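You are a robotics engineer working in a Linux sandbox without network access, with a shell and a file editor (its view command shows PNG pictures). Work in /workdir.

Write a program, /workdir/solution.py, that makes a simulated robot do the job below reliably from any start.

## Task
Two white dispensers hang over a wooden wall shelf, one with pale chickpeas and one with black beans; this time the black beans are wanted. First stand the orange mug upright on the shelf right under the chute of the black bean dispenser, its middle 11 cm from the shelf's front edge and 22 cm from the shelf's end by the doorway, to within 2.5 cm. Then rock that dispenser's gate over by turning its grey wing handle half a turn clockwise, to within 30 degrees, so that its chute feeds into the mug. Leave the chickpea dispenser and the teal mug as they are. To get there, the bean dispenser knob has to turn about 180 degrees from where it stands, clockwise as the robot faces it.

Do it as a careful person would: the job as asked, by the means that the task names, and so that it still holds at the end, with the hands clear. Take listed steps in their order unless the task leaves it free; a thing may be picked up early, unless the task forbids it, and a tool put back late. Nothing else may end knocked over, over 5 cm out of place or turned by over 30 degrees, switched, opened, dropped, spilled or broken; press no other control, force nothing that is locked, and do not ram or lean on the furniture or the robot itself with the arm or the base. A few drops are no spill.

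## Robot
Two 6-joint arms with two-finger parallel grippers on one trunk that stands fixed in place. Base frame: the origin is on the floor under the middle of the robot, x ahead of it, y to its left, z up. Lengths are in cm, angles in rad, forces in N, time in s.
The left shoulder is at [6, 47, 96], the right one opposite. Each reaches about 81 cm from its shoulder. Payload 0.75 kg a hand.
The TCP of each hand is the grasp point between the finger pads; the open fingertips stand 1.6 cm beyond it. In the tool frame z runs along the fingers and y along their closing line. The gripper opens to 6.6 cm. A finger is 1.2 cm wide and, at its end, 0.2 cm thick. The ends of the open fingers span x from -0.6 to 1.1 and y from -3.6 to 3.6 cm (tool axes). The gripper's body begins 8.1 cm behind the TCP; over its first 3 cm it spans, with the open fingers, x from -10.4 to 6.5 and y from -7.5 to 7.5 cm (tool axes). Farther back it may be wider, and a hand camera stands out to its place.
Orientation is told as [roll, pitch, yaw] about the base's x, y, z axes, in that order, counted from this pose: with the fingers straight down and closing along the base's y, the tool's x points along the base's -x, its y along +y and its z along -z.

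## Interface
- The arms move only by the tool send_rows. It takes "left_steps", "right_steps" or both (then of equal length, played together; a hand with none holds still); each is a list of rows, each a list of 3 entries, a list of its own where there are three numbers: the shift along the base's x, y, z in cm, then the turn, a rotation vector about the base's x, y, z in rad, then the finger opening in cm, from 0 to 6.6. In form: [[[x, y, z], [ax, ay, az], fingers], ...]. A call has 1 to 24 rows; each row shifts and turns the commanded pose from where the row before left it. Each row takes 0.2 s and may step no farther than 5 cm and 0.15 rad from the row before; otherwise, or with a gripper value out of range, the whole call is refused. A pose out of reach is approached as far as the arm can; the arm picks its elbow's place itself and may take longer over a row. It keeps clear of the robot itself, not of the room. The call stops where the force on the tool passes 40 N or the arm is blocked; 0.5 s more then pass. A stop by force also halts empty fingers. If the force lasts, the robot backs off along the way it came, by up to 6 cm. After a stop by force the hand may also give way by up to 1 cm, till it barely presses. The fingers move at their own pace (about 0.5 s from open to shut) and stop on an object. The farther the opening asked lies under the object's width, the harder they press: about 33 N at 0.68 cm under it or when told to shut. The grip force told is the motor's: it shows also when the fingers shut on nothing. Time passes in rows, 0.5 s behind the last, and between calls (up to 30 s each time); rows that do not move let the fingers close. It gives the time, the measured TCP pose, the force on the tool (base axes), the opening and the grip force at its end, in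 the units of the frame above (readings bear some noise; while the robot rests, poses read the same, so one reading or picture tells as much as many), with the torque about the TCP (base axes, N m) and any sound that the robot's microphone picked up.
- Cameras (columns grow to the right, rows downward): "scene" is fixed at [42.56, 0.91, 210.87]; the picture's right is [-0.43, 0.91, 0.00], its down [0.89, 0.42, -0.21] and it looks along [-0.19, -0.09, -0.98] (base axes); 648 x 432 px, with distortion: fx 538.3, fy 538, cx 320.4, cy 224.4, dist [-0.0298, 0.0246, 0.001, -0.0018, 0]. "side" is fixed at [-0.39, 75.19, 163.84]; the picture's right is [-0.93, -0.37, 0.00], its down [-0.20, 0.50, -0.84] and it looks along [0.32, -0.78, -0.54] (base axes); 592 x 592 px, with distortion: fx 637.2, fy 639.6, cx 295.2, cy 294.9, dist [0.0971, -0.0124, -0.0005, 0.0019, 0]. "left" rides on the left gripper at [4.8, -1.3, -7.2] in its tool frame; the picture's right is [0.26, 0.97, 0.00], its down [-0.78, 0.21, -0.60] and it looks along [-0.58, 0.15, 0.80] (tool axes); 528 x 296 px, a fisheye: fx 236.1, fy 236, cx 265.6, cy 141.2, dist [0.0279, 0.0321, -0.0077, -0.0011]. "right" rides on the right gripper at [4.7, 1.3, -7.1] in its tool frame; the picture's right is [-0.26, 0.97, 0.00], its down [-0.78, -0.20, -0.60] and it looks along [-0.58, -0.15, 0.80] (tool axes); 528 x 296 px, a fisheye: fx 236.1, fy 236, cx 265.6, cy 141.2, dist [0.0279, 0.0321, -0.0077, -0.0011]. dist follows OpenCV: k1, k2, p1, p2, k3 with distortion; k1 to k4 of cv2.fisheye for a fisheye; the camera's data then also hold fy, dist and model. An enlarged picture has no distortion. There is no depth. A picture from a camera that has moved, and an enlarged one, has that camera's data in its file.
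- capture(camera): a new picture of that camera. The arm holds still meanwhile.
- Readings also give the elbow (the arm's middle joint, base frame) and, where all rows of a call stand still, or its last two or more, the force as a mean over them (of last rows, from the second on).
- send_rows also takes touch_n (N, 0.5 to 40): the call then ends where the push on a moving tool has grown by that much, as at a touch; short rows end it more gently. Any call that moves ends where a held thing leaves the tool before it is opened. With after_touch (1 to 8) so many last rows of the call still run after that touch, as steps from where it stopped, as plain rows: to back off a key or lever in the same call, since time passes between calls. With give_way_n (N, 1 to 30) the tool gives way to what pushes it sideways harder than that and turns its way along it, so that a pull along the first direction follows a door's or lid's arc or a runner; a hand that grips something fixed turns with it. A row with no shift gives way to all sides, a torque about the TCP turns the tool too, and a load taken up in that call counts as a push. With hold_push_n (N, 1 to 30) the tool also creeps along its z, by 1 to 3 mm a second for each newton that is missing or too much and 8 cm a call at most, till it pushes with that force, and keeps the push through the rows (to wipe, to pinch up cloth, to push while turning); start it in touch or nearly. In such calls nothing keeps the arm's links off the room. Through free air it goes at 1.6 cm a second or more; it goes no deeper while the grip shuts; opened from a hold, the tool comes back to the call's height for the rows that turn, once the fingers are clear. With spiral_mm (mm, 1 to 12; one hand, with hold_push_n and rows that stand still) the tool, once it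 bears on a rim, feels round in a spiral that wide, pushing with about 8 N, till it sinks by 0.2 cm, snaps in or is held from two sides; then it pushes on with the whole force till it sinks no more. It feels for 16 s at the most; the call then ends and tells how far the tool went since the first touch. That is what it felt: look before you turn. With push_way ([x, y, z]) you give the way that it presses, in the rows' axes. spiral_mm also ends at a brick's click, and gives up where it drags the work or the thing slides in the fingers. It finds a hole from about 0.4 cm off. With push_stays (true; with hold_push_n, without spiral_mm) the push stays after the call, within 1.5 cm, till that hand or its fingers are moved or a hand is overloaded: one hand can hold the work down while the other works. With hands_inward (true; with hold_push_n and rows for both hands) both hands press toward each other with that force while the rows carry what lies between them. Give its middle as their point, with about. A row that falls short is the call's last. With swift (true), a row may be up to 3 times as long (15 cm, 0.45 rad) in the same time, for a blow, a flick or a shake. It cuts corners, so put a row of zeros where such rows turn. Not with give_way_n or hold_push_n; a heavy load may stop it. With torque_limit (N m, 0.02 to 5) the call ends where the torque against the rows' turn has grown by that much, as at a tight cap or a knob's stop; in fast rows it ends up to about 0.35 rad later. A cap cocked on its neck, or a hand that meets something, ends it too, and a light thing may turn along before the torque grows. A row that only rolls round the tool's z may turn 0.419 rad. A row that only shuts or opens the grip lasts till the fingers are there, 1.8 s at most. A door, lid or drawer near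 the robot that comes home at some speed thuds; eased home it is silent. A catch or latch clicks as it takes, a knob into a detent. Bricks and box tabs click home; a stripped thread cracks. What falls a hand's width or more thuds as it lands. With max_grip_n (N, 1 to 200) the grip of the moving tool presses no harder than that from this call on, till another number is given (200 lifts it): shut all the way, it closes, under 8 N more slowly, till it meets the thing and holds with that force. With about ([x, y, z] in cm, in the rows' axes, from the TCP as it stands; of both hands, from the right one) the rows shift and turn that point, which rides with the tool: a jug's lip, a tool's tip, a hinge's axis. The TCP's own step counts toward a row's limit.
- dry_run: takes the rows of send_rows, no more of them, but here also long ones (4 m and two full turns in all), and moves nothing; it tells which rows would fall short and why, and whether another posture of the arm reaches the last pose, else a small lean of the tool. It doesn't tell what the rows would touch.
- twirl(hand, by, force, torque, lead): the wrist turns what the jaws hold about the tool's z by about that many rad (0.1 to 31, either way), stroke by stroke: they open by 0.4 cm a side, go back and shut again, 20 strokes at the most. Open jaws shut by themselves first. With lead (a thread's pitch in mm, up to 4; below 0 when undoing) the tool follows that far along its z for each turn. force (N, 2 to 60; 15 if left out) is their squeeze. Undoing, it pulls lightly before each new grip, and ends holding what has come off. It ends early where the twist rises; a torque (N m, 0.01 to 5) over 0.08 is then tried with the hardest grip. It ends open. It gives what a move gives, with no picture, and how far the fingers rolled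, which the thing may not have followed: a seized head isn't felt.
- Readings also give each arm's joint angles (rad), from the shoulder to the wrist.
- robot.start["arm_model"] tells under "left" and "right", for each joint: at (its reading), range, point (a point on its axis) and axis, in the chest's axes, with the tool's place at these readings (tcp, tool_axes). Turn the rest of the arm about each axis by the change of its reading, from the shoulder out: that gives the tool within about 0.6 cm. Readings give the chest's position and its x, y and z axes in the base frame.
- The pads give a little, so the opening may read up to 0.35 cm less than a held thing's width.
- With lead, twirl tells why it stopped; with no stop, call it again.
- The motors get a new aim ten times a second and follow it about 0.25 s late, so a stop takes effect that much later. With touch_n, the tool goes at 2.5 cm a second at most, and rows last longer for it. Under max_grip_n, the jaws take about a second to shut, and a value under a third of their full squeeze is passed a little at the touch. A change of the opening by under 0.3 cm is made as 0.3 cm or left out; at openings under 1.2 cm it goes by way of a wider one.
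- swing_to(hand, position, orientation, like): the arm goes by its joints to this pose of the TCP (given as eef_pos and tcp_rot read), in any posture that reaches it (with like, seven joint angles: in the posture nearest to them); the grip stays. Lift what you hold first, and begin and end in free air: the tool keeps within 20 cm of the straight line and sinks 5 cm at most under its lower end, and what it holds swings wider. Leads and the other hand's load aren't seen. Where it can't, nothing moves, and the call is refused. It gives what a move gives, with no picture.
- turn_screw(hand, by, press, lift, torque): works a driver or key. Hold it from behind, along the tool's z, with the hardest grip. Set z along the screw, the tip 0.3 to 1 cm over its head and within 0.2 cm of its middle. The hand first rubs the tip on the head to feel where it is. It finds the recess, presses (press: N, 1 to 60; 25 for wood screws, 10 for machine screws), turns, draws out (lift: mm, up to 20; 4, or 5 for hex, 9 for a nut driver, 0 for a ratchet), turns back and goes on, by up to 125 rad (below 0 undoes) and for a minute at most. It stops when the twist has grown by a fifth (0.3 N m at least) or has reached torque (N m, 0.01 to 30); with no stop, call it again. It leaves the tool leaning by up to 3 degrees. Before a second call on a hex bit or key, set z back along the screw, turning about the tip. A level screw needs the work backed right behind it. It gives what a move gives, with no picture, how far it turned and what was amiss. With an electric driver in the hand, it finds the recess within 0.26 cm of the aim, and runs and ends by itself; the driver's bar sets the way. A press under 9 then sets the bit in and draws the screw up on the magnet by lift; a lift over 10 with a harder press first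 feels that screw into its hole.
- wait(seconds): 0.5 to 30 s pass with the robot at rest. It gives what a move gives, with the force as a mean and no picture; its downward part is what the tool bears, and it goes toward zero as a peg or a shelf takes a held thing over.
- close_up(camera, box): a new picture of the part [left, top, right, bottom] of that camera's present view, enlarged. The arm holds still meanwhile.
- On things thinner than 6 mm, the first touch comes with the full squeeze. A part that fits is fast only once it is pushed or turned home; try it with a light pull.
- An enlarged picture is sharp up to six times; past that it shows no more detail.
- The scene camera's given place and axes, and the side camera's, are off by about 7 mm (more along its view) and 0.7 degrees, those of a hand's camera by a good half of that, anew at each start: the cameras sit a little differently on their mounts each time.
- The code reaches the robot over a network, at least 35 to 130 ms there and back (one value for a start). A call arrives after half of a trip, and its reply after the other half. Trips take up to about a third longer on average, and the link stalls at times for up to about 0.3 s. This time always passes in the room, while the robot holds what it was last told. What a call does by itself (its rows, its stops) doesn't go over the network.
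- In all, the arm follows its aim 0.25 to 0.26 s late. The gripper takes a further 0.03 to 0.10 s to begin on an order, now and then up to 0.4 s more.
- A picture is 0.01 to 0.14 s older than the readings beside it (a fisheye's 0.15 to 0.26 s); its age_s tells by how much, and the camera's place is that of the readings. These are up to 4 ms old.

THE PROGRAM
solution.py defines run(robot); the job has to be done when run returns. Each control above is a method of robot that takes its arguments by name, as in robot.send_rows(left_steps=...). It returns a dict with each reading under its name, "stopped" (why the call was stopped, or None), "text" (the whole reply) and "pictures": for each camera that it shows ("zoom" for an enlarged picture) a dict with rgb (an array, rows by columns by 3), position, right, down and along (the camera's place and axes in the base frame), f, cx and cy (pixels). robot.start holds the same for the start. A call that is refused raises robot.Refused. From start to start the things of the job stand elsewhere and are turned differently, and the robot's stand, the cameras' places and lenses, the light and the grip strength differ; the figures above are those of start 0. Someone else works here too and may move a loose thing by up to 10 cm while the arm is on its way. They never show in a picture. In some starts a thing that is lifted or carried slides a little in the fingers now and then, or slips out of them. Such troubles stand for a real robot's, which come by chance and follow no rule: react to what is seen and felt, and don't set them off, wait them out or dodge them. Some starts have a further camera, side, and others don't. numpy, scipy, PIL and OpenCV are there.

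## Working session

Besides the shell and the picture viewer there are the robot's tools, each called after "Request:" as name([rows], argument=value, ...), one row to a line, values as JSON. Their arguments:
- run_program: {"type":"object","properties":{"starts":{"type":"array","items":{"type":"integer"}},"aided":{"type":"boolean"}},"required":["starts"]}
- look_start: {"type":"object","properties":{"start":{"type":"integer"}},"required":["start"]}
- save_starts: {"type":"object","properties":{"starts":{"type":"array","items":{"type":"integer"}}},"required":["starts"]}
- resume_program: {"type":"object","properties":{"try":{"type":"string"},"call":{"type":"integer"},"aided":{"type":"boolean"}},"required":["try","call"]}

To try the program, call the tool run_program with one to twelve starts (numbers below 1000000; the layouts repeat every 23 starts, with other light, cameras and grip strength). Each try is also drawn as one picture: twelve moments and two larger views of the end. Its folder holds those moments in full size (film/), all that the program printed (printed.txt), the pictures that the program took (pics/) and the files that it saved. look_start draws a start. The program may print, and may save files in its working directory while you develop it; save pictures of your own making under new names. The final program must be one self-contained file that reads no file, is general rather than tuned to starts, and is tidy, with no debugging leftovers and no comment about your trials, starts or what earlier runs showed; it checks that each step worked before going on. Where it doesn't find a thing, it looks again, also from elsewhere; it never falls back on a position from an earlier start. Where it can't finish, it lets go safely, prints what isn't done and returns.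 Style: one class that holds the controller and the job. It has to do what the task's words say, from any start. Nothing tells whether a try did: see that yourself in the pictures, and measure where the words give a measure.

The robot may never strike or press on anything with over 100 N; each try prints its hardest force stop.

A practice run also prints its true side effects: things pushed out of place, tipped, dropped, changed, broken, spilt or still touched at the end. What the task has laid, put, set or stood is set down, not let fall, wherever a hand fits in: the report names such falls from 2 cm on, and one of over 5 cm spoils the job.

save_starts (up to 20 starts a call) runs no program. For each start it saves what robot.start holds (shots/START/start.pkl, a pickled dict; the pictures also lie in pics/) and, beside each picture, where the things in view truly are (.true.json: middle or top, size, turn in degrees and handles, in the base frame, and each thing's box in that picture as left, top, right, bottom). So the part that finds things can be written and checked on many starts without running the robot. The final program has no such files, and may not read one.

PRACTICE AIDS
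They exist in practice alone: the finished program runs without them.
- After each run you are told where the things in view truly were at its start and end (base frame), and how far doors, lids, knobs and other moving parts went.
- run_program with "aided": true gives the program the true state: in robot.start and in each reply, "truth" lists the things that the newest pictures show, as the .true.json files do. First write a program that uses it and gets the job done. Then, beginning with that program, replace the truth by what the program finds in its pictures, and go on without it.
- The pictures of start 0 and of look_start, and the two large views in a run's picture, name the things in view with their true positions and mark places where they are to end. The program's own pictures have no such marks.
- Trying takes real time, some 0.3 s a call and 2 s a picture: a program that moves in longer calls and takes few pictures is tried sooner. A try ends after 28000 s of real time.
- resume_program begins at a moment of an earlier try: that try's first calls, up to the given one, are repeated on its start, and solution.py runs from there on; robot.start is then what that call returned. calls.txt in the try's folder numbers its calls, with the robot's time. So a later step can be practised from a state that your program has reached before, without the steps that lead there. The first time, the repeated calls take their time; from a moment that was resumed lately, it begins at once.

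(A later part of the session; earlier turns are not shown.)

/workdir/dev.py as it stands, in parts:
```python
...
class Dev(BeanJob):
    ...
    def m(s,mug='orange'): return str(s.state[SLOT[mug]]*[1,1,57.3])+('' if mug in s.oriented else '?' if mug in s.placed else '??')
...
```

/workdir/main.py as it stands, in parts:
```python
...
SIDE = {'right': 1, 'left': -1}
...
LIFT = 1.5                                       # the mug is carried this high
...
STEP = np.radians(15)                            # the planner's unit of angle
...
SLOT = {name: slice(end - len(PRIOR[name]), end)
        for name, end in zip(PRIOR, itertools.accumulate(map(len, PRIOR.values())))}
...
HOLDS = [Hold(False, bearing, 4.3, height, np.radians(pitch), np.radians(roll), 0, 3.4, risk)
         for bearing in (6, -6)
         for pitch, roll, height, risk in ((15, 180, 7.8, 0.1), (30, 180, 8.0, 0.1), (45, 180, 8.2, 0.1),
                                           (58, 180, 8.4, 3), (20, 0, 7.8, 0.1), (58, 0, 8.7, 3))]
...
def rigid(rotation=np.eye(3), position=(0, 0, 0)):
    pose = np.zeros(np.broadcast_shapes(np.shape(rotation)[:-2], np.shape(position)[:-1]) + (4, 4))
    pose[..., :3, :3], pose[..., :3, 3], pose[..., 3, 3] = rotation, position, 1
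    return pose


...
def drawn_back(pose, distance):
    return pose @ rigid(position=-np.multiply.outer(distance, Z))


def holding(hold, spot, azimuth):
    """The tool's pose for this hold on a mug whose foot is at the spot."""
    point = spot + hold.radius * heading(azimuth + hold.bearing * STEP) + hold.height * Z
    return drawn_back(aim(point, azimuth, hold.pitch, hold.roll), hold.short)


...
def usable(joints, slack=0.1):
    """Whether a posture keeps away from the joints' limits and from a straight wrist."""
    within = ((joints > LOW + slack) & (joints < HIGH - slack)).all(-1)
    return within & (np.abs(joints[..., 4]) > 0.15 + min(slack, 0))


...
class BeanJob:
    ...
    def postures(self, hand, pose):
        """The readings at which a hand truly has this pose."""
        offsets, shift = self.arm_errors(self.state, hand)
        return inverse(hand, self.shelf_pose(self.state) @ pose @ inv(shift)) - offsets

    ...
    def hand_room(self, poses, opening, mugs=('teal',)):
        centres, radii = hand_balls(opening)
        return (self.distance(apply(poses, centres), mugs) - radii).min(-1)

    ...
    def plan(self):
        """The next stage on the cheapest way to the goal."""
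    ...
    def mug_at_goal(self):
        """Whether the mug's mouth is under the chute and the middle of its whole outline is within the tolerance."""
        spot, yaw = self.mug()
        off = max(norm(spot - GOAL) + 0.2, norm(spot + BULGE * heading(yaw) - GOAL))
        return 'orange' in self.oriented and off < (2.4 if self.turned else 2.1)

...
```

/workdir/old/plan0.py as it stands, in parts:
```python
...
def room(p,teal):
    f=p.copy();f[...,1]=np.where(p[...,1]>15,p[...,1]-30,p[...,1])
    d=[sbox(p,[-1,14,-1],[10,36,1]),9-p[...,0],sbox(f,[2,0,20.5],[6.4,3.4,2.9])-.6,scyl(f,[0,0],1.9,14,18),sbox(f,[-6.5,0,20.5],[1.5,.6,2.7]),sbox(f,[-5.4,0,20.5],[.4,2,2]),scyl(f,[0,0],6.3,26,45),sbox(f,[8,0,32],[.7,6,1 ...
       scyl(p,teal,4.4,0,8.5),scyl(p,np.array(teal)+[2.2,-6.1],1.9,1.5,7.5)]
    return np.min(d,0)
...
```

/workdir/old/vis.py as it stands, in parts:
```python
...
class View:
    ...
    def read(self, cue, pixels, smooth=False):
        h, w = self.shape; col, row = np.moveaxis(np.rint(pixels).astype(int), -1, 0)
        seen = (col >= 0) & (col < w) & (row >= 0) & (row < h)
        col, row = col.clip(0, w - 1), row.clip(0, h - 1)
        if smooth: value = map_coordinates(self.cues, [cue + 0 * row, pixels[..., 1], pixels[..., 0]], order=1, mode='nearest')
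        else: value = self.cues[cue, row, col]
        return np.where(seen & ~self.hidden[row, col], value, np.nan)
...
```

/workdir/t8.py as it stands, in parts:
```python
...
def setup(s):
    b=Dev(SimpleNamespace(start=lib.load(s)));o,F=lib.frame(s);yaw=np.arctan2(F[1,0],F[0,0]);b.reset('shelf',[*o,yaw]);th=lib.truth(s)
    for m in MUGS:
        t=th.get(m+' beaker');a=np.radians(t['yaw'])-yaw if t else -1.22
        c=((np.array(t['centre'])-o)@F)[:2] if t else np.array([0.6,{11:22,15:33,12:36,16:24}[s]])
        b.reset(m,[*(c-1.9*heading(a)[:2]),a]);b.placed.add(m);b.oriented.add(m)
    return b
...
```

Request:
run_program(starts=[426,427,428,429,430,431,432,433,434,435,436])

```text
start 426: the program ran to its end; ended at 189 s after 112 calls; force stops 0; side effects: none; picture: runs/035_start426/film.png
truly, at the start (base frame, cm): orange beaker middle [68.6, -54.7, 100.3], turned 45.0 degrees; dispenser shelf top [68.2, -48.4, 96.0], turned 45.0 degrees; bean dispenser knob middle [55.3, -55.3, 116.5], turned to 0.0 degrees (shut 0.0, open 360.0)
truly, at the end (base frame, cm): orange beaker middle [60.2, -58.5, 100.3], turned 64.0 degrees; dispenser shelf top [68.2, -48.4, 96.0], turned 45.0 degrees; bean dispenser knob middle [55.3, -55.3, 116.5], turned to 179.2 degrees (shut 0.0, open 360.0)
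truly, parts that move: bean dispenser knob turns from 0 (shut) to 360 (open) degrees: 0 at the start, 0 to 179.2 on the way, 179.2 at the end; chickpea dispenser knob turns from 0 (shut) to 360 (open) degrees: 0 at the start, 0 to 0 on the way, 0 at the end; top left odds drawer slides from 0 (shut) to 188 (open) mm: 0 at the start, 0 to 0 on the way, 0 at the end; top right odds drawer slides from 0 (shut) to 188 (open) mm: 0 at the start, 0 to 0 on the way, 0 at the end
Looking again: the mug is not where it was.

start 427: the program ran to its end; ended at 238 s after 135 calls; force stops 0; side effects: none; picture: runs/035_start427/film.png
truly, at the start (base frame, cm): orange beaker middle [49.1, 8.3, 100.3], turned 90.0 degrees; dispenser shelf top [52.4, 4.0, 96.0], turned 90.0 degrees; bean dispenser knob middle [48.2, -10.0, 116.5], turned to 0.0 degrees (shut 0.0, open 360.0); chickpea dispenser knob middle [48.2, 20.0, 116.5], turned to 0.0 degrees (shut 0.0, open 360.0); teal beaker middle [54.6, 30.6, 100.3], turned -70.0 degrees; open bag of peanuts middle [36.0, 80.6, 85.7], turned 0.0 degrees; open bag of peanuts middle [23.0, 80.6, 85.7], turned 0.0 degrees
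truly, at the end (base frame, cm): orange beaker middle [54.0, -9.4, 100.3], turned 104.0 degrees; dispenser shelf top [52.4, 4.0, 96.0], turned 90.0 degrees; bean dispenser knob middle [48.2, -10.0, 116.5], turned to 179.1 degrees (shut 0.0, open 360.0); chickpea dispenser knob middle [48.2, 20.0, 116.5], turned to 0.0 degrees (shut 0.0, open 360.0); teal beaker middle [54.6, 30.6, 100.3], turned -70.0 degrees; open bag of peanuts middle [36.0, 80.6, 85.7], turned 0.0 degrees; open bag of peanuts middle [23.0, 80.6, 85.7], turned 0.0 degrees
truly, parts that move: bean dispenser knob turns from 0 (shut) to 360 (open) degrees: 0 at the start, 0 to 179.1 on the way, 179.1 at the end; chickpea dispenser knob turns from 0 (shut) to 360 (open) degrees: 0 at the start, 0 to 0 on the way, 0 at the end; top left odds drawer slides from 0 (shut) to 188 (open) mm: 0 at the start, 0 to 0 on the way, 0 at the end; top right odds drawer slides from 0 (shut) to 188 (open) mm: 0 at the start, 0 to 0 on the way, 0 at the end
Looking again: the mug is not where it was.

start 428: the program ran to its end; ended at 271 s after 144 calls; force stops 0; side effects: none; picture: runs/035_start428/film.png
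truly, at the start (base frame, cm): orange beaker middle [50.1, 15.1, 100.3], turned 90.0 degrees; dispenser shelf top [47.4, 9.0, 96.0], turned 90.0 degrees; bean dispenser knob middle [43.2, -5.0, 116.5], turned to 0.0 degrees (shut 0.0, open 360.0); chickpea dispenser knob middle [43.2, 25.0, 116.5], turned to 0.0 degrees (shut 0.0, open 360.0); teal beaker middle [49.6, 32.6, 100.3], turned -70.0 degrees
truly, at the end (base frame, cm): orange beaker middle [48.3, -4.2, 100.3], turned 126.0 degrees; dispenser shelf top [47.4, 9.0, 96.0], turned 90.0 degrees; bean dispenser knob middle [43.2, -5.0, 116.5], turned to 179.1 degrees (shut 0.0, open 360.0); chickpea dispenser knob middle [43.2, 25.0, 116.5], turned to 0.0 degrees (shut 0.0, open 360.0); teal beaker middle [49.6, 32.6, 100.3], turned -70.0 degrees
truly, parts that move: bean dispenser knob turns from 0 (shut) to 360 (open) degrees: 0 at the start, 0 to 179.1 on the way, 179.1 at the end; chickpea dispenser knob turns from 0 (shut) to 360 (open) degrees: 0 at the start, 0 to 0 on the way, 0 at the end; top left odds drawer slides from 0 (shut) to 188 (open) mm: 0 at the start, 0 to 0 on the way, 0 at the end; top right odds drawer slides from 0 (shut) to 188 (open) mm: 0 at the start, 0 to 0 on the way, 0 at the end

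start 429: the program ran to its end; ended at 118 s after 66 calls; force stops 0; side effects: none; picture: runs/035_start429/film.png
truly, at the start (base frame, cm): orange beaker middle [63.3, -2.6, 100.3], turned 45.0 degrees; dispenser shelf top [68.2, 1.1, 96.0], turned 45.0 degrees; bean dispenser knob middle [55.3, -5.8, 116.5], turned to 0.0 degrees (shut 0.0, open 360.0)
truly, at the end (base frame, cm): orange beaker middle [62.5, -9.2, 100.3], turned 45.0 degrees; dispenser shelf top [68.2, 1.1, 96.0], turned 45.0 degrees; bean dispenser knob middle [55.3, -5.8, 116.5], turned to 0.0 degrees (shut 0.0, open 360.0)
truly, parts that move: bean dispenser knob turns from 0 (shut) to 360 (open) degrees: 0 at the start, 0 to 0 on the way, 0 at the end; chickpea dispenser knob turns from 0 (shut) to 360 (open) degrees: 0 at the start, 0 to 0 on the way, 0 at the end; top left odds drawer slides from 0 (shut) to 188 (open) mm: 0 at the start, 0 to 0 on the way, 0 at the end
Looking again: the mug is not where it was.
Looking again: no grip gets the mug from where it stands to the chute.
Looking again: no grip gets the mug from where it stands to the chute.
Looking again: no grip gets the mug from where it stands to the chute.
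Looking again: no grip gets the mug from where it stands to the chute.
Looking again: no grip gets the mug from where it stands to the chute.
Looking again: no grip gets the mug from where it stands to the chute.
Looking again: no grip gets the mug from where it stands to the chute.
Looking again: no grip gets the mug from where it stands to the chute.
Looking again: no grip gets the mug from where it stands to the chute.
Looking again: no grip gets the mug from where it stands to the chute.
Looking again: no grip gets the mug from where it stands to the chute.
Not done: the orange mug is not known to stand under the bean chute.
Not done: the wing handle has turned 0 of 180 degrees.

start 430: the program ran to its end; ended at 237 s after 132 calls; force stops 0; side effects: none; picture: runs/035_start430/film.png
truly, at the start (base frame, cm): orange beaker middle [51.2, -13.0, 100.3], turned 90.0 degrees; dispenser shelf top [57.4, 4.0, 96.0], turned 90.0 degrees; bean dispenser knob middle [53.2, -10.0, 116.5], turned to 0.0 degrees (shut 0.0, open 360.0); chickpea dispenser knob middle [53.2, 20.0, 116.5], turned to 0.0 degrees (shut 0.0, open 360.0); open bag of peanuts middle [28.0, 80.6, 85.7], turned 0.0 degrees; open bag of peanuts middle [41.0, 80.6, 85.7], turned 0.0 degrees
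truly, at the end (base frame, cm): orange beaker middle [58.9, -9.4, 100.3], turned 108.0 degrees; dispenser shelf top [57.4, 4.0, 96.0], turned 90.0 degrees; bean dispenser knob middle [53.2, -10.0, 116.5], turned to 179.3 degrees (shut 0.0, open 360.0); chickpea dispenser knob middle [53.2, 20.0, 116.5], turned to 0.0 degrees (shut 0.0, open 360.0); open bag of peanuts middle [28.0, 80.6, 85.7], turned 0.0 degrees; open bag of peanuts middle [41.0, 80.6, 85.7], turned 0.0 degrees; open bag of peanuts middle [15.0, 80.6, 85.7], turned 0.0 degrees
truly, parts that move: bean dispenser knob turns from 0 (shut) to 360 (open) degrees: 0 at the start, 0 to 179.3 on the way, 179.3 at the end; chickpea dispenser knob turns from 0 (shut) to 360 (open) degrees: 0 at the start, 0 to 0 on the way, 0 at the end; top right odds drawer slides from 0 (shut) to 188 (open) mm: 0 at the start, 0 to 0 on the way, 0 at the end; top left odds drawer slides from 0 (shut) to 188 (open) mm: 0 at the start, 0 to 0 on the way, 0 at the end
Looking again: the mug is not where it was.

start 431: the program ran to its end; ended at 216 s after 129 calls; force stops 0; side effects: none; picture: runs/035_start431/film.png
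truly, at the start (base frame, cm): orange beaker middle [49.6, 3.6, 100.3], turned 90.0 degrees; bean dispenser knob middle [48.2, -10.0, 116.5], turned to 0.0 degrees (shut 0.0, open 360.0); chickpea dispenser knob middle [48.2, 20.0, 116.5], turned to 0.0 degrees (shut 0.0, open 360.0); teal beaker middle [54.6, 25.1, 100.3], turned -70.0 degrees; open bag of peanuts middle [36.0, 80.6, 85.7], turned 0.0 degrees; open bag of peanuts middle [23.0, 80.6, 85.7], turned 0.0 degrees
truly, at the end (base frame, cm): orange beaker middle [53.9, -8.7, 100.3], turned 82.0 degrees; dispenser shelf top [52.4, 4.0, 96.0], turned 90.0 degrees; bean dispenser knob middle [48.2, -10.0, 116.5], turned to 179.5 degrees (shut 0.0, open 360.0); chickpea dispenser knob middle [48.2, 20.0, 116.5], turned to 0.0 degrees (shut 0.0, open 360.0); teal beaker middle [54.6, 25.1, 100.3], turned -70.0 degrees; open bag of peanuts middle [36.0, 80.6, 85.7], turned 0.0 degrees; open bag of peanuts middle [23.0, 80.6, 85.7], turned 0.0 degrees
truly, parts that move: bean dispenser knob turns from 0 (shut) to 360 (open) degrees: 0 at the start, 0 to 179.5 on the way, 179.5 at the end; chickpea dispenser knob turns from 0 (shut) to 360 (open) degrees: 0 at the start, 0 to 0 on the way, 0 at the end; top left odds drawer slides from 0 (shut) to 188 (open) mm: 0 at the start, 0 to 0 on the way, 0 at the end; top right odds drawer slides from 0 (shut) to 188 (open) mm: 0 at the start, 0 to 0 on the way, 0 at the end
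Looking again: the mug is not where it was.

start 432: the program ran to its end; ended at 277 s after 160 calls; force stops 0; side effects: none; picture: runs/035_start432/film.png
truly, at the start (base frame, cm): orange beaker middle [52.5, 4.4, 100.3], turned 90.0 degrees; dispenser shelf top [47.4, -1.0, 96.0], turned 90.0 degrees; bean dispenser knob middle [43.2, -15.0, 116.5], turned to 0.0 degrees (shut 0.0, open 360.0); teal beaker middle [49.6, 23.8, 100.3], turned -70.0 degrees; chickpea dispenser knob middle [43.2, 15.0, 116.5], turned to 0.0 degrees (shut 0.0, open 360.0); open bag of peanuts middle [31.0, 75.6, 85.7], turned 0.0 degrees; open bag of peanuts middle [18.0, 75.6, 85.7], turned 0.0 degrees
truly, at the end (base frame, cm): orange beaker middle [48.7, -13.4, 100.3], turned 121.0 degrees; dispenser shelf top [47.4, -1.0, 96.0], turned 90.0 degrees; bean dispenser knob middle [43.2, -15.0, 116.5], turned to 179.3 degrees (shut 0.0, open 360.0); teal beaker middle [49.6, 23.8, 100.3], turned -70.0 degrees; chickpea dispenser knob middle [43.2, 15.0, 116.5], turned to 0.0 degrees (shut 0.0, open 360.0); open bag of peanuts middle [31.0, 75.6, 85.7], turned 0.0 degrees; open bag of peanuts middle [18.0, 75.6, 85.7], turned 0.0 degrees
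truly, parts that move: bean dispenser knob turns from 0 (shut) to 360 (open) degrees: 0 at the start, 0 to 179.3 on the way, 179.3 at the end; chickpea dispenser knob turns from 0 (shut) to 360 (open) degrees: 0 at the start, 0 to 0 on the way, 0 at the end; top left odds drawer slides from 0 (shut) to 188 (open) mm: 0 at the start, 0 to 0 on the way, 0 at the end; top right odds drawer slides from 0 (shut) to 188 (open) mm: 0 at the start, 0 to 0 on the way, 0 at the end

start 433: the program ran to its end; ended at 189 s after 108 calls; force stops 0; side effects: none; picture: runs/035_start433/film.png
truly, at the start (base frame, cm): orange beaker middle [52.5, 5.1, 100.3], turned 90.0 degrees; dispenser shelf top [52.4, 4.0, 96.0], turned 90.0 degrees; bean dispenser knob middle [48.2, -10.0, 116.5], turned to 0.0 degrees (shut 0.0, open 360.0); chickpea dispenser knob middle [48.2, 20.0, 116.5], turned to 0.0 degrees (shut 0.0, open 360.0); teal beaker middle [54.6, 25.5, 100.3], turned -70.0 degrees; open bag of peanuts middle [36.0, 80.6, 85.7], turned 0.0 degrees; open bag of peanuts middle [23.0, 80.6, 85.7], turned 0.0 degrees
truly, at the end (base frame, cm): orange beaker middle [54.2, -8.9, 100.3], turned 79.0 degrees; dispenser shelf top [52.4, 4.0, 96.0], turned 90.0 degrees; bean dispenser knob middle [48.2, -10.0, 116.5], turned to 179.0 degrees (shut 0.0, open 360.0); chickpea dispenser knob middle [48.2, 20.0, 116.5], turned to 0.0 degrees (shut 0.0, open 360.0); teal beaker middle [54.6, 25.5, 100.3], turned -70.0 degrees; open bag of peanuts middle [36.0, 80.6, 85.7], turned 0.0 degrees; open bag of peanuts middle [23.0, 80.6, 85.7], turned 0.0 degrees
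truly, parts that move: bean dispenser knob turns from 0 (shut) to 360 (open) degrees: 0 at the start, 0 to 179 on the way, 179 at the end; chickpea dispenser knob turns from 0 (shut) to 360 (open) degrees: 0 at the start, 0 to 0 on the way, 0 at the end; top left odds drawer slides from 0 (shut) to 188 (open) mm: 0 at the start, 0 to 0 on the way, 0 at the end; top right odds drawer slides from 0 (shut) to 188 (open) mm: 0 at the start, 0 to 0 on the way, 0 at the end

start 434: the program ran to its end; ended at 216 s after 123 calls; force stops 0; side effects: none; picture: runs/035_start434/film.png
truly, at the start (base frame, cm): orange beaker middle [51.4, 8.0, 100.3], turned 90.0 degrees; dispenser shelf top [52.4, 4.0, 96.0], turned 90.0 degrees; bean dispenser knob middle [48.2, -10.0, 116.5], turned to 0.0 degrees (shut 0.0, open 360.0); chickpea dispenser knob middle [48.2, 20.0, 116.5], turned to 0.0 degrees (shut 0.0, open 360.0); teal beaker middle [54.6, 25.3, 100.3], turned -70.0 degrees; open bag of peanuts middle [36.0, 80.6, 85.7], turned 0.0 degrees; open bag of peanuts middle [23.0, 80.6, 85.7], turned 0.0 degrees
truly, at the end (base frame, cm): orange beaker middle [54.6, -8.7, 100.3], turned 61.0 degrees; dispenser shelf top [52.4, 4.0, 96.0], turned 90.0 degrees; bean dispenser knob middle [48.2, -10.0, 116.5], turned to 178.9 degrees (shut 0.0, open 360.0); chickpea dispenser knob middle [48.2, 20.0, 116.5], turned to 0.0 degrees (shut 0.0, open 360.0); teal beaker middle [54.6, 25.3, 100.3], turned -70.0 degrees; open bag of peanuts middle [36.0, 80.6, 85.7], turned 0.0 degrees; open bag of peanuts middle [23.0, 80.6, 85.7], turned 0.0 degrees
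truly, parts that move: bean dispenser knob turns from 0 (shut) to 360 (open) degrees: 0 at the start, 0 to 178.9 on the way, 178.9 at the end; chickpea dispenser knob turns from 0 (shut) to 360 (open) degrees: 0 at the start, 0 to 0 on the way, 0 at the end; top left odds drawer slides from 0 (shut) to 188 (open) mm: 0 at the start, 0 to 0 on the way, 0 at the end; top right odds drawer slides from 0 (shut) to 188 (open) mm: 0 at the start, 0 to 0 on the way, 0 at the end
Looking again: the mug is not where it was.

start 435: the program ran to its end; ended at 205 s after 135 calls; force stops 0; side effects: none; picture: runs/035_start435/film.png
truly, at the start (base frame, cm): orange beaker middle [51.7, 7.5, 100.3], turned 90.0 degrees; dispenser shelf top [52.4, 4.0, 96.0], turned 90.0 degrees; bean dispenser knob middle [48.2, -10.0, 116.5], turned to 0.0 degrees (shut 0.0, open 360.0); teal beaker middle [54.6, 34.0, 100.3], turned -70.0 degrees; chickpea dispenser knob middle [48.2, 20.0, 116.5], turned to 0.0 degrees (shut 0.0, open 360.0); open bag of peanuts middle [36.0, 80.6, 85.7], turned 0.0 degrees; open bag of peanuts middle [23.0, 80.6, 85.7], turned 0.0 degrees
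truly, at the end (base frame, cm): orange beaker middle [54.1, -8.5, 100.3], turned 103.0 degrees; dispenser shelf top [52.4, 4.0, 96.0], turned 90.0 degrees; bean dispenser knob middle [48.2, -10.0, 116.5], turned to 179.9 degrees (shut 0.0, open 360.0); teal beaker middle [54.6, 34.0, 100.3], turned -70.0 degrees; chickpea dispenser knob middle [48.2, 20.0, 116.5], turned to 0.0 degrees (shut 0.0, open 360.0); open bag of peanuts middle [36.0, 80.6, 85.7], turned 0.0 degrees; open bag of peanuts middle [23.0, 80.6, 85.7], turned 0.0 degrees
truly, parts that move: bean dispenser knob turns from 0 (shut) to 360 (open) degrees: 0 at the start, 0 to 179.9 on the way, 179.9 at the end; chickpea dispenser knob turns from 0 (shut) to 360 (open) degrees: 0 at the start, 0 to 0 on the way, 0 at the end; top left odds drawer slides from 0 (shut) to 188 (open) mm: 0 at the start, 0 to 0 on the way, 0 at the end; top right odds drawer slides from 0 (shut) to 188 (open) mm: 0 at the start, 0 to 0 on the way, 0 at the end
Looking again: the orange mug and its handle were not seen.

start 436: the program ran to its end; ended at 211 s after 124 calls; force stops 0; side effects: none; picture: runs/035_start436/film.png
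truly, at the start (base frame, cm): orange beaker middle [48.7, 11.2, 100.3], turned 90.0 degrees; dispenser shelf top [52.4, 9.0, 96.0], turned 90.0 degrees; bean dispenser knob middle [48.2, -5.0, 116.5], turned to 0.0 degrees (shut 0.0, open 360.0); chickpea dispenser knob middle [48.2, 25.0, 116.5], turned to 0.0 degrees (shut 0.0, open 360.0); teal beaker middle [54.6, 35.6, 100.3], turned -70.0 degrees
truly, at the end (base frame, cm): orange beaker middle [54.1, -3.6, 100.3], turned 93.0 degrees; dispenser shelf top [52.4, 9.0, 96.0], turned 90.0 degrees; bean dispenser knob middle [48.2, -5.0, 116.5], turned to 179.3 degrees (shut 0.0, open 360.0); chickpea dispenser knob middle [48.2, 25.0, 116.5], turned to 0.0 degrees (shut 0.0, open 360.0); teal beaker middle [54.6, 35.6, 100.3], turned -70.0 degrees
truly, parts that move: bean dispenser knob turns from 0 (shut) to 360 (open) degrees: 0 at the start, 0 to 179.3 on the way, 179.3 at the end; chickpea dispenser knob turns from 0 (shut) to 360 (open) degrees: 0 at the start, 0 to 0 on the way, 0 at the end; top left odds drawer slides from 0 (shut) to 188 (open) mm: 0 at the start, 0 to 0 on the way, 0 at the end; top right odds drawer slides from 0 (shut) to 188 (open) mm: 0 at the start, 0 to 0 on the way, 0 at the end
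Looking again: the mug is not where it was.
```

View /workdir/runs/035_start429/film.png

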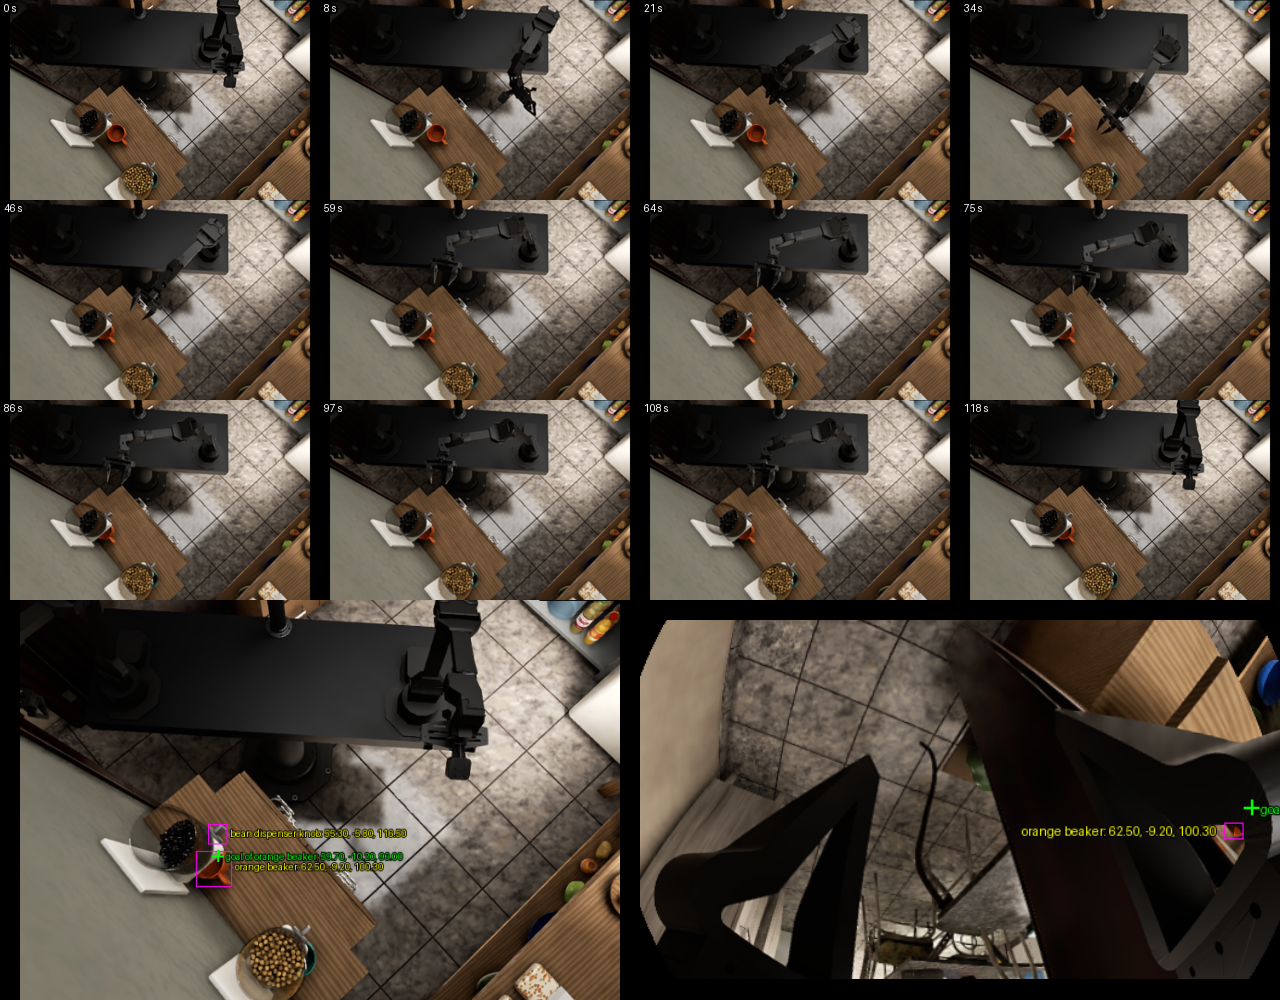

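```bash
cd /workdir && cp main.py old/main_final2.py && cat t8.py | head -40
```

```text
import os;os.environ['OMP_NUM_THREADS']=os.environ['OPENBLAS_NUM_THREADS']='1'
exec(open('/workdir/main.py').read()+open('/workdir/dev.py').read())
import lib,sys
from multiprocessing import Pool
def setup(s):
    b=Dev(SimpleNamespace(start=lib.load(s)));o,F=lib.frame(s);yaw=np.arctan2(F[1,0],F[0,0]);b.reset('shelf',[*o,yaw]);th=lib.truth(s)
    for m in MUGS:
        t=th.get(m+' beaker');a=np.radians(t['yaw'])-yaw if t else -1.22
        c=((np.array(t['centre'])-o)@F)[:2] if t else np.array([0.6,{11:22,15:33,12:36,16:24}[s]])
        b.reset(m,[*(c-1.9*heading(a)[:2]),a]);b.placed.add(m);b.oriented.add(m)
    return b
def sim(b,turn=True):
    line=f'{b.m()} ';t0=time.time()
    for i in range(5):
        try: st=b.plan()
        except RuntimeError: line+=' NONE';break
        way,c=b.carriage(st);room=b.hand_room(holding(st.hold,way*[1,1,0],way[:,2]),st.hold.opening)
        line+=' | '+tell(st)+f' r{room[0]:.1f}/{room[-1]:.1f}';o=b.state[SLOT['orange']];o[:]=[*st.end[:2],o[2]+st.end[2]-st.start[2]];b.hand=st.hand
        if b.mug_at_goal():break
    if turn:
        h,k,P=b.plan_turn();line+=f' || {h[0]}{k} n{len(P)} {P[0][:3,2]} up{P[0][2,0]:.0f}'
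    return line+f'  {time.time()-t0:.0f}s'
def one(s): return f'{s} '+sim(setup(s))
if __name__=='__main__':
    with Pool(2) as p: print('\n'.join(p.map(one,range(23))))
```

```bash
cd /workdir && cat > t26.py <<'E'
exec(open('t8.py').read().split("if __name__")[0])
def cell(a):
    s,x,y=a;b=setup(s);b.state[SLOT['orange']]=[x,y,np.pi/2]
    if b.mug_at_goal(): return ' == '
    try: st=b.plan()
    except RuntimeError: return ' -- '
    return f'{st.cost:3.0f}{st.hand[0].upper() if st.hold.by_handle else st.hand[0]}'
if __name__=='__main__':
    s=int(sys.argv[1]);print(setup(s).m(),setup(s).state[SLOT['shelf']]);ys=range(-4,17,3);xs=(3.5,2,.5,-1,-2.5,-5)
    with Pool(2) as p: r=p.map(cell,[(s,x,y) for x in xs for y in ys])
    print('    ',*[f'{y:4d}' for y in ys])
    for i,x in enumerate(xs): print(f'{x:4.1f}',*r[i*len(ys):(i+1)*len(ys)])
E
time python t26.py 15; python - <<'E'
exec(open('t8.py').read().split("if __name__")[0])
print(setup(11).m(),setup(11).state[SLOT['shelf']])
b=setup(15);spot=np.array([1.57,.79,0]);b.state[SLOT['orange']]=[1.57,.79,np.pi/2]
az=np.arange(-8,9)*STEP;res=[]
for hold in HOLDS:
    pose=holding(hold,np.repeat(spot[None],17,0),az);poses=np.array([pose,rigid(position=LIFT*Z)@pose,drawn_back(pose,5)]);room=b.hand_room(poses,hold.opening).min(0)
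    for hand in SIDE:
        q=b.postures(hand,poses)
        for k in (0,1):
            for i in range(17):
                rel=(6-(i-8)-hold.bearing)%24
                if (rel==0 if hold.by_handle else 3<=rel<=21) and room[i]>-1.5 and q[k,0,i,2]>.21 and (np.abs(q[k,0,i,4])<2):
                    res.append((round(room[i],1),hand,k,hold.by_handle,hold.bearing,round(np.degrees(hold.pitch)),round(hold.roll),(i-8)*15,bool(usable(q[k,:,i],.02).all()),q[k,0,i]))
for r in sorted(res,key=lambda r:-r[0])[:14]: print(*r)
E
```

```text
[-2.34  6.02 90.01] [59.35 -9.85 96.   -0.79]
       -4   -1    2    5    8   11   14
 3.5   5r  --   --   --   --   --   -- 
 2.0   6r   9r  --   --   --   --   -- 
 0.5   4r  ==    9L  10L  10L  12L  -- 
-1.0   3r  ==    4L   5L   8L   8L   8L
-2.5   3L   3L   3L   3L   4L   5L   8L
-5.0   2L   2L   2L   3L   3L   3L   4L
[-7.64  2.7  90.01] [59.35 -9.85 96.   -0.79]
1.0 left 0 True 6 77 0 0 False [ 0.69  1.09  0.44  0.34  0.29 -0.35]
1.0 left 1 True 6 77 0 0 False [ 0.69  1.09  0.44 -2.8  -0.29  2.79]
0.0 left 0 True 6 88 3 0 False [0.69 1.06 0.65 2.37 0.14 0.77]
0.0 left 1 True 6 88 3 0 False [ 0.69  1.06  0.65 -0.78 -0.14 -2.37]
-0.7 right 0 False -6 58 3 60 True [ 0.61  0.48  1.26 -0.64  0.51 -2.37]
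-0.7 right 1 False -6 58 3 60 True [ 0.61  0.48  1.26  2.5  -0.51  0.77]
-0.8 right 0 False -6 58 3 45 True [ 0.7   0.52  1.18 -0.9   0.78 -1.99]
-0.8 right 1 False -6 58 3 45 True [ 0.7   0.52  1.18  2.25 -0.78  1.15]
-0.8 left 0 True 7 88 3 -15 False [0.6  1.24 0.29 1.4  0.46 1.74]
-0.8 left 1 True 7 88 3 -15 False [ 0.6   1.24  0.29 -1.74 -0.46 -1.4 ]
-0.9 right 0 False 6 58 3 105 True [0.51 0.49 1.23 0.81 0.64 2.14]
-0.9 right 1 False 6 58 3 105 True [ 0.51  0.49  1.23 -2.33 -0.64 -1.  ]
-1.1 right 0 False -6 58 0 60 True [ 0.61  0.47  1.25 -0.63  0.52  0.76]
-1.1 right 1 False -6 58 0 60 True [ 0.61  0.47  1.25  2.51 -0.52 -2.38]
real	0m47.729s
user	1m22.252s
sys	0m0.358s
```

```bash
cd /workdir && md5sum solution.py runs/034_start414/solution.py runs/035_start436/solution.py && awk 'length>120' solution.py | wc -l && grep -c '^class ' solution.py && grep -n 'print(' solution.py && cat runs/03[45]_*/printed.txt | sort | uniq -c && grep -l 'Looking again' runs/03[45]_*/printed.txt | wc -l
```

```text
abfd451233f50167b80f4032a84799a2  solution.py
abfd451233f50167b80f4032a84799a2  runs/034_start414/solution.py
abfd451233f50167b80f4032a84799a2  runs/035_start436/solution.py
0
1
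1180:                print(f'Looking again: {trouble}.')
1188:            print(f'Stopped: {trouble}.')
1190:            print('Not done: the orange mug is not known to stand under the bean chute.')
1192:            print(f'Not done: the wing handle has turned {np.degrees(self.turned):.0f} of 180 degrees.')
     11 Looking again: no grip gets the mug from where it stands to the chute.
      9 Looking again: the mug is not where it was.
      1 Looking again: the orange mug and its handle were not seen.
      1 Looking again: there is no way to carry the mug.
      1 Not done: the orange mug is not known to stand under the bean chute.
      1 Not done: the wing handle has turned 0 of 180 degrees.
11
```

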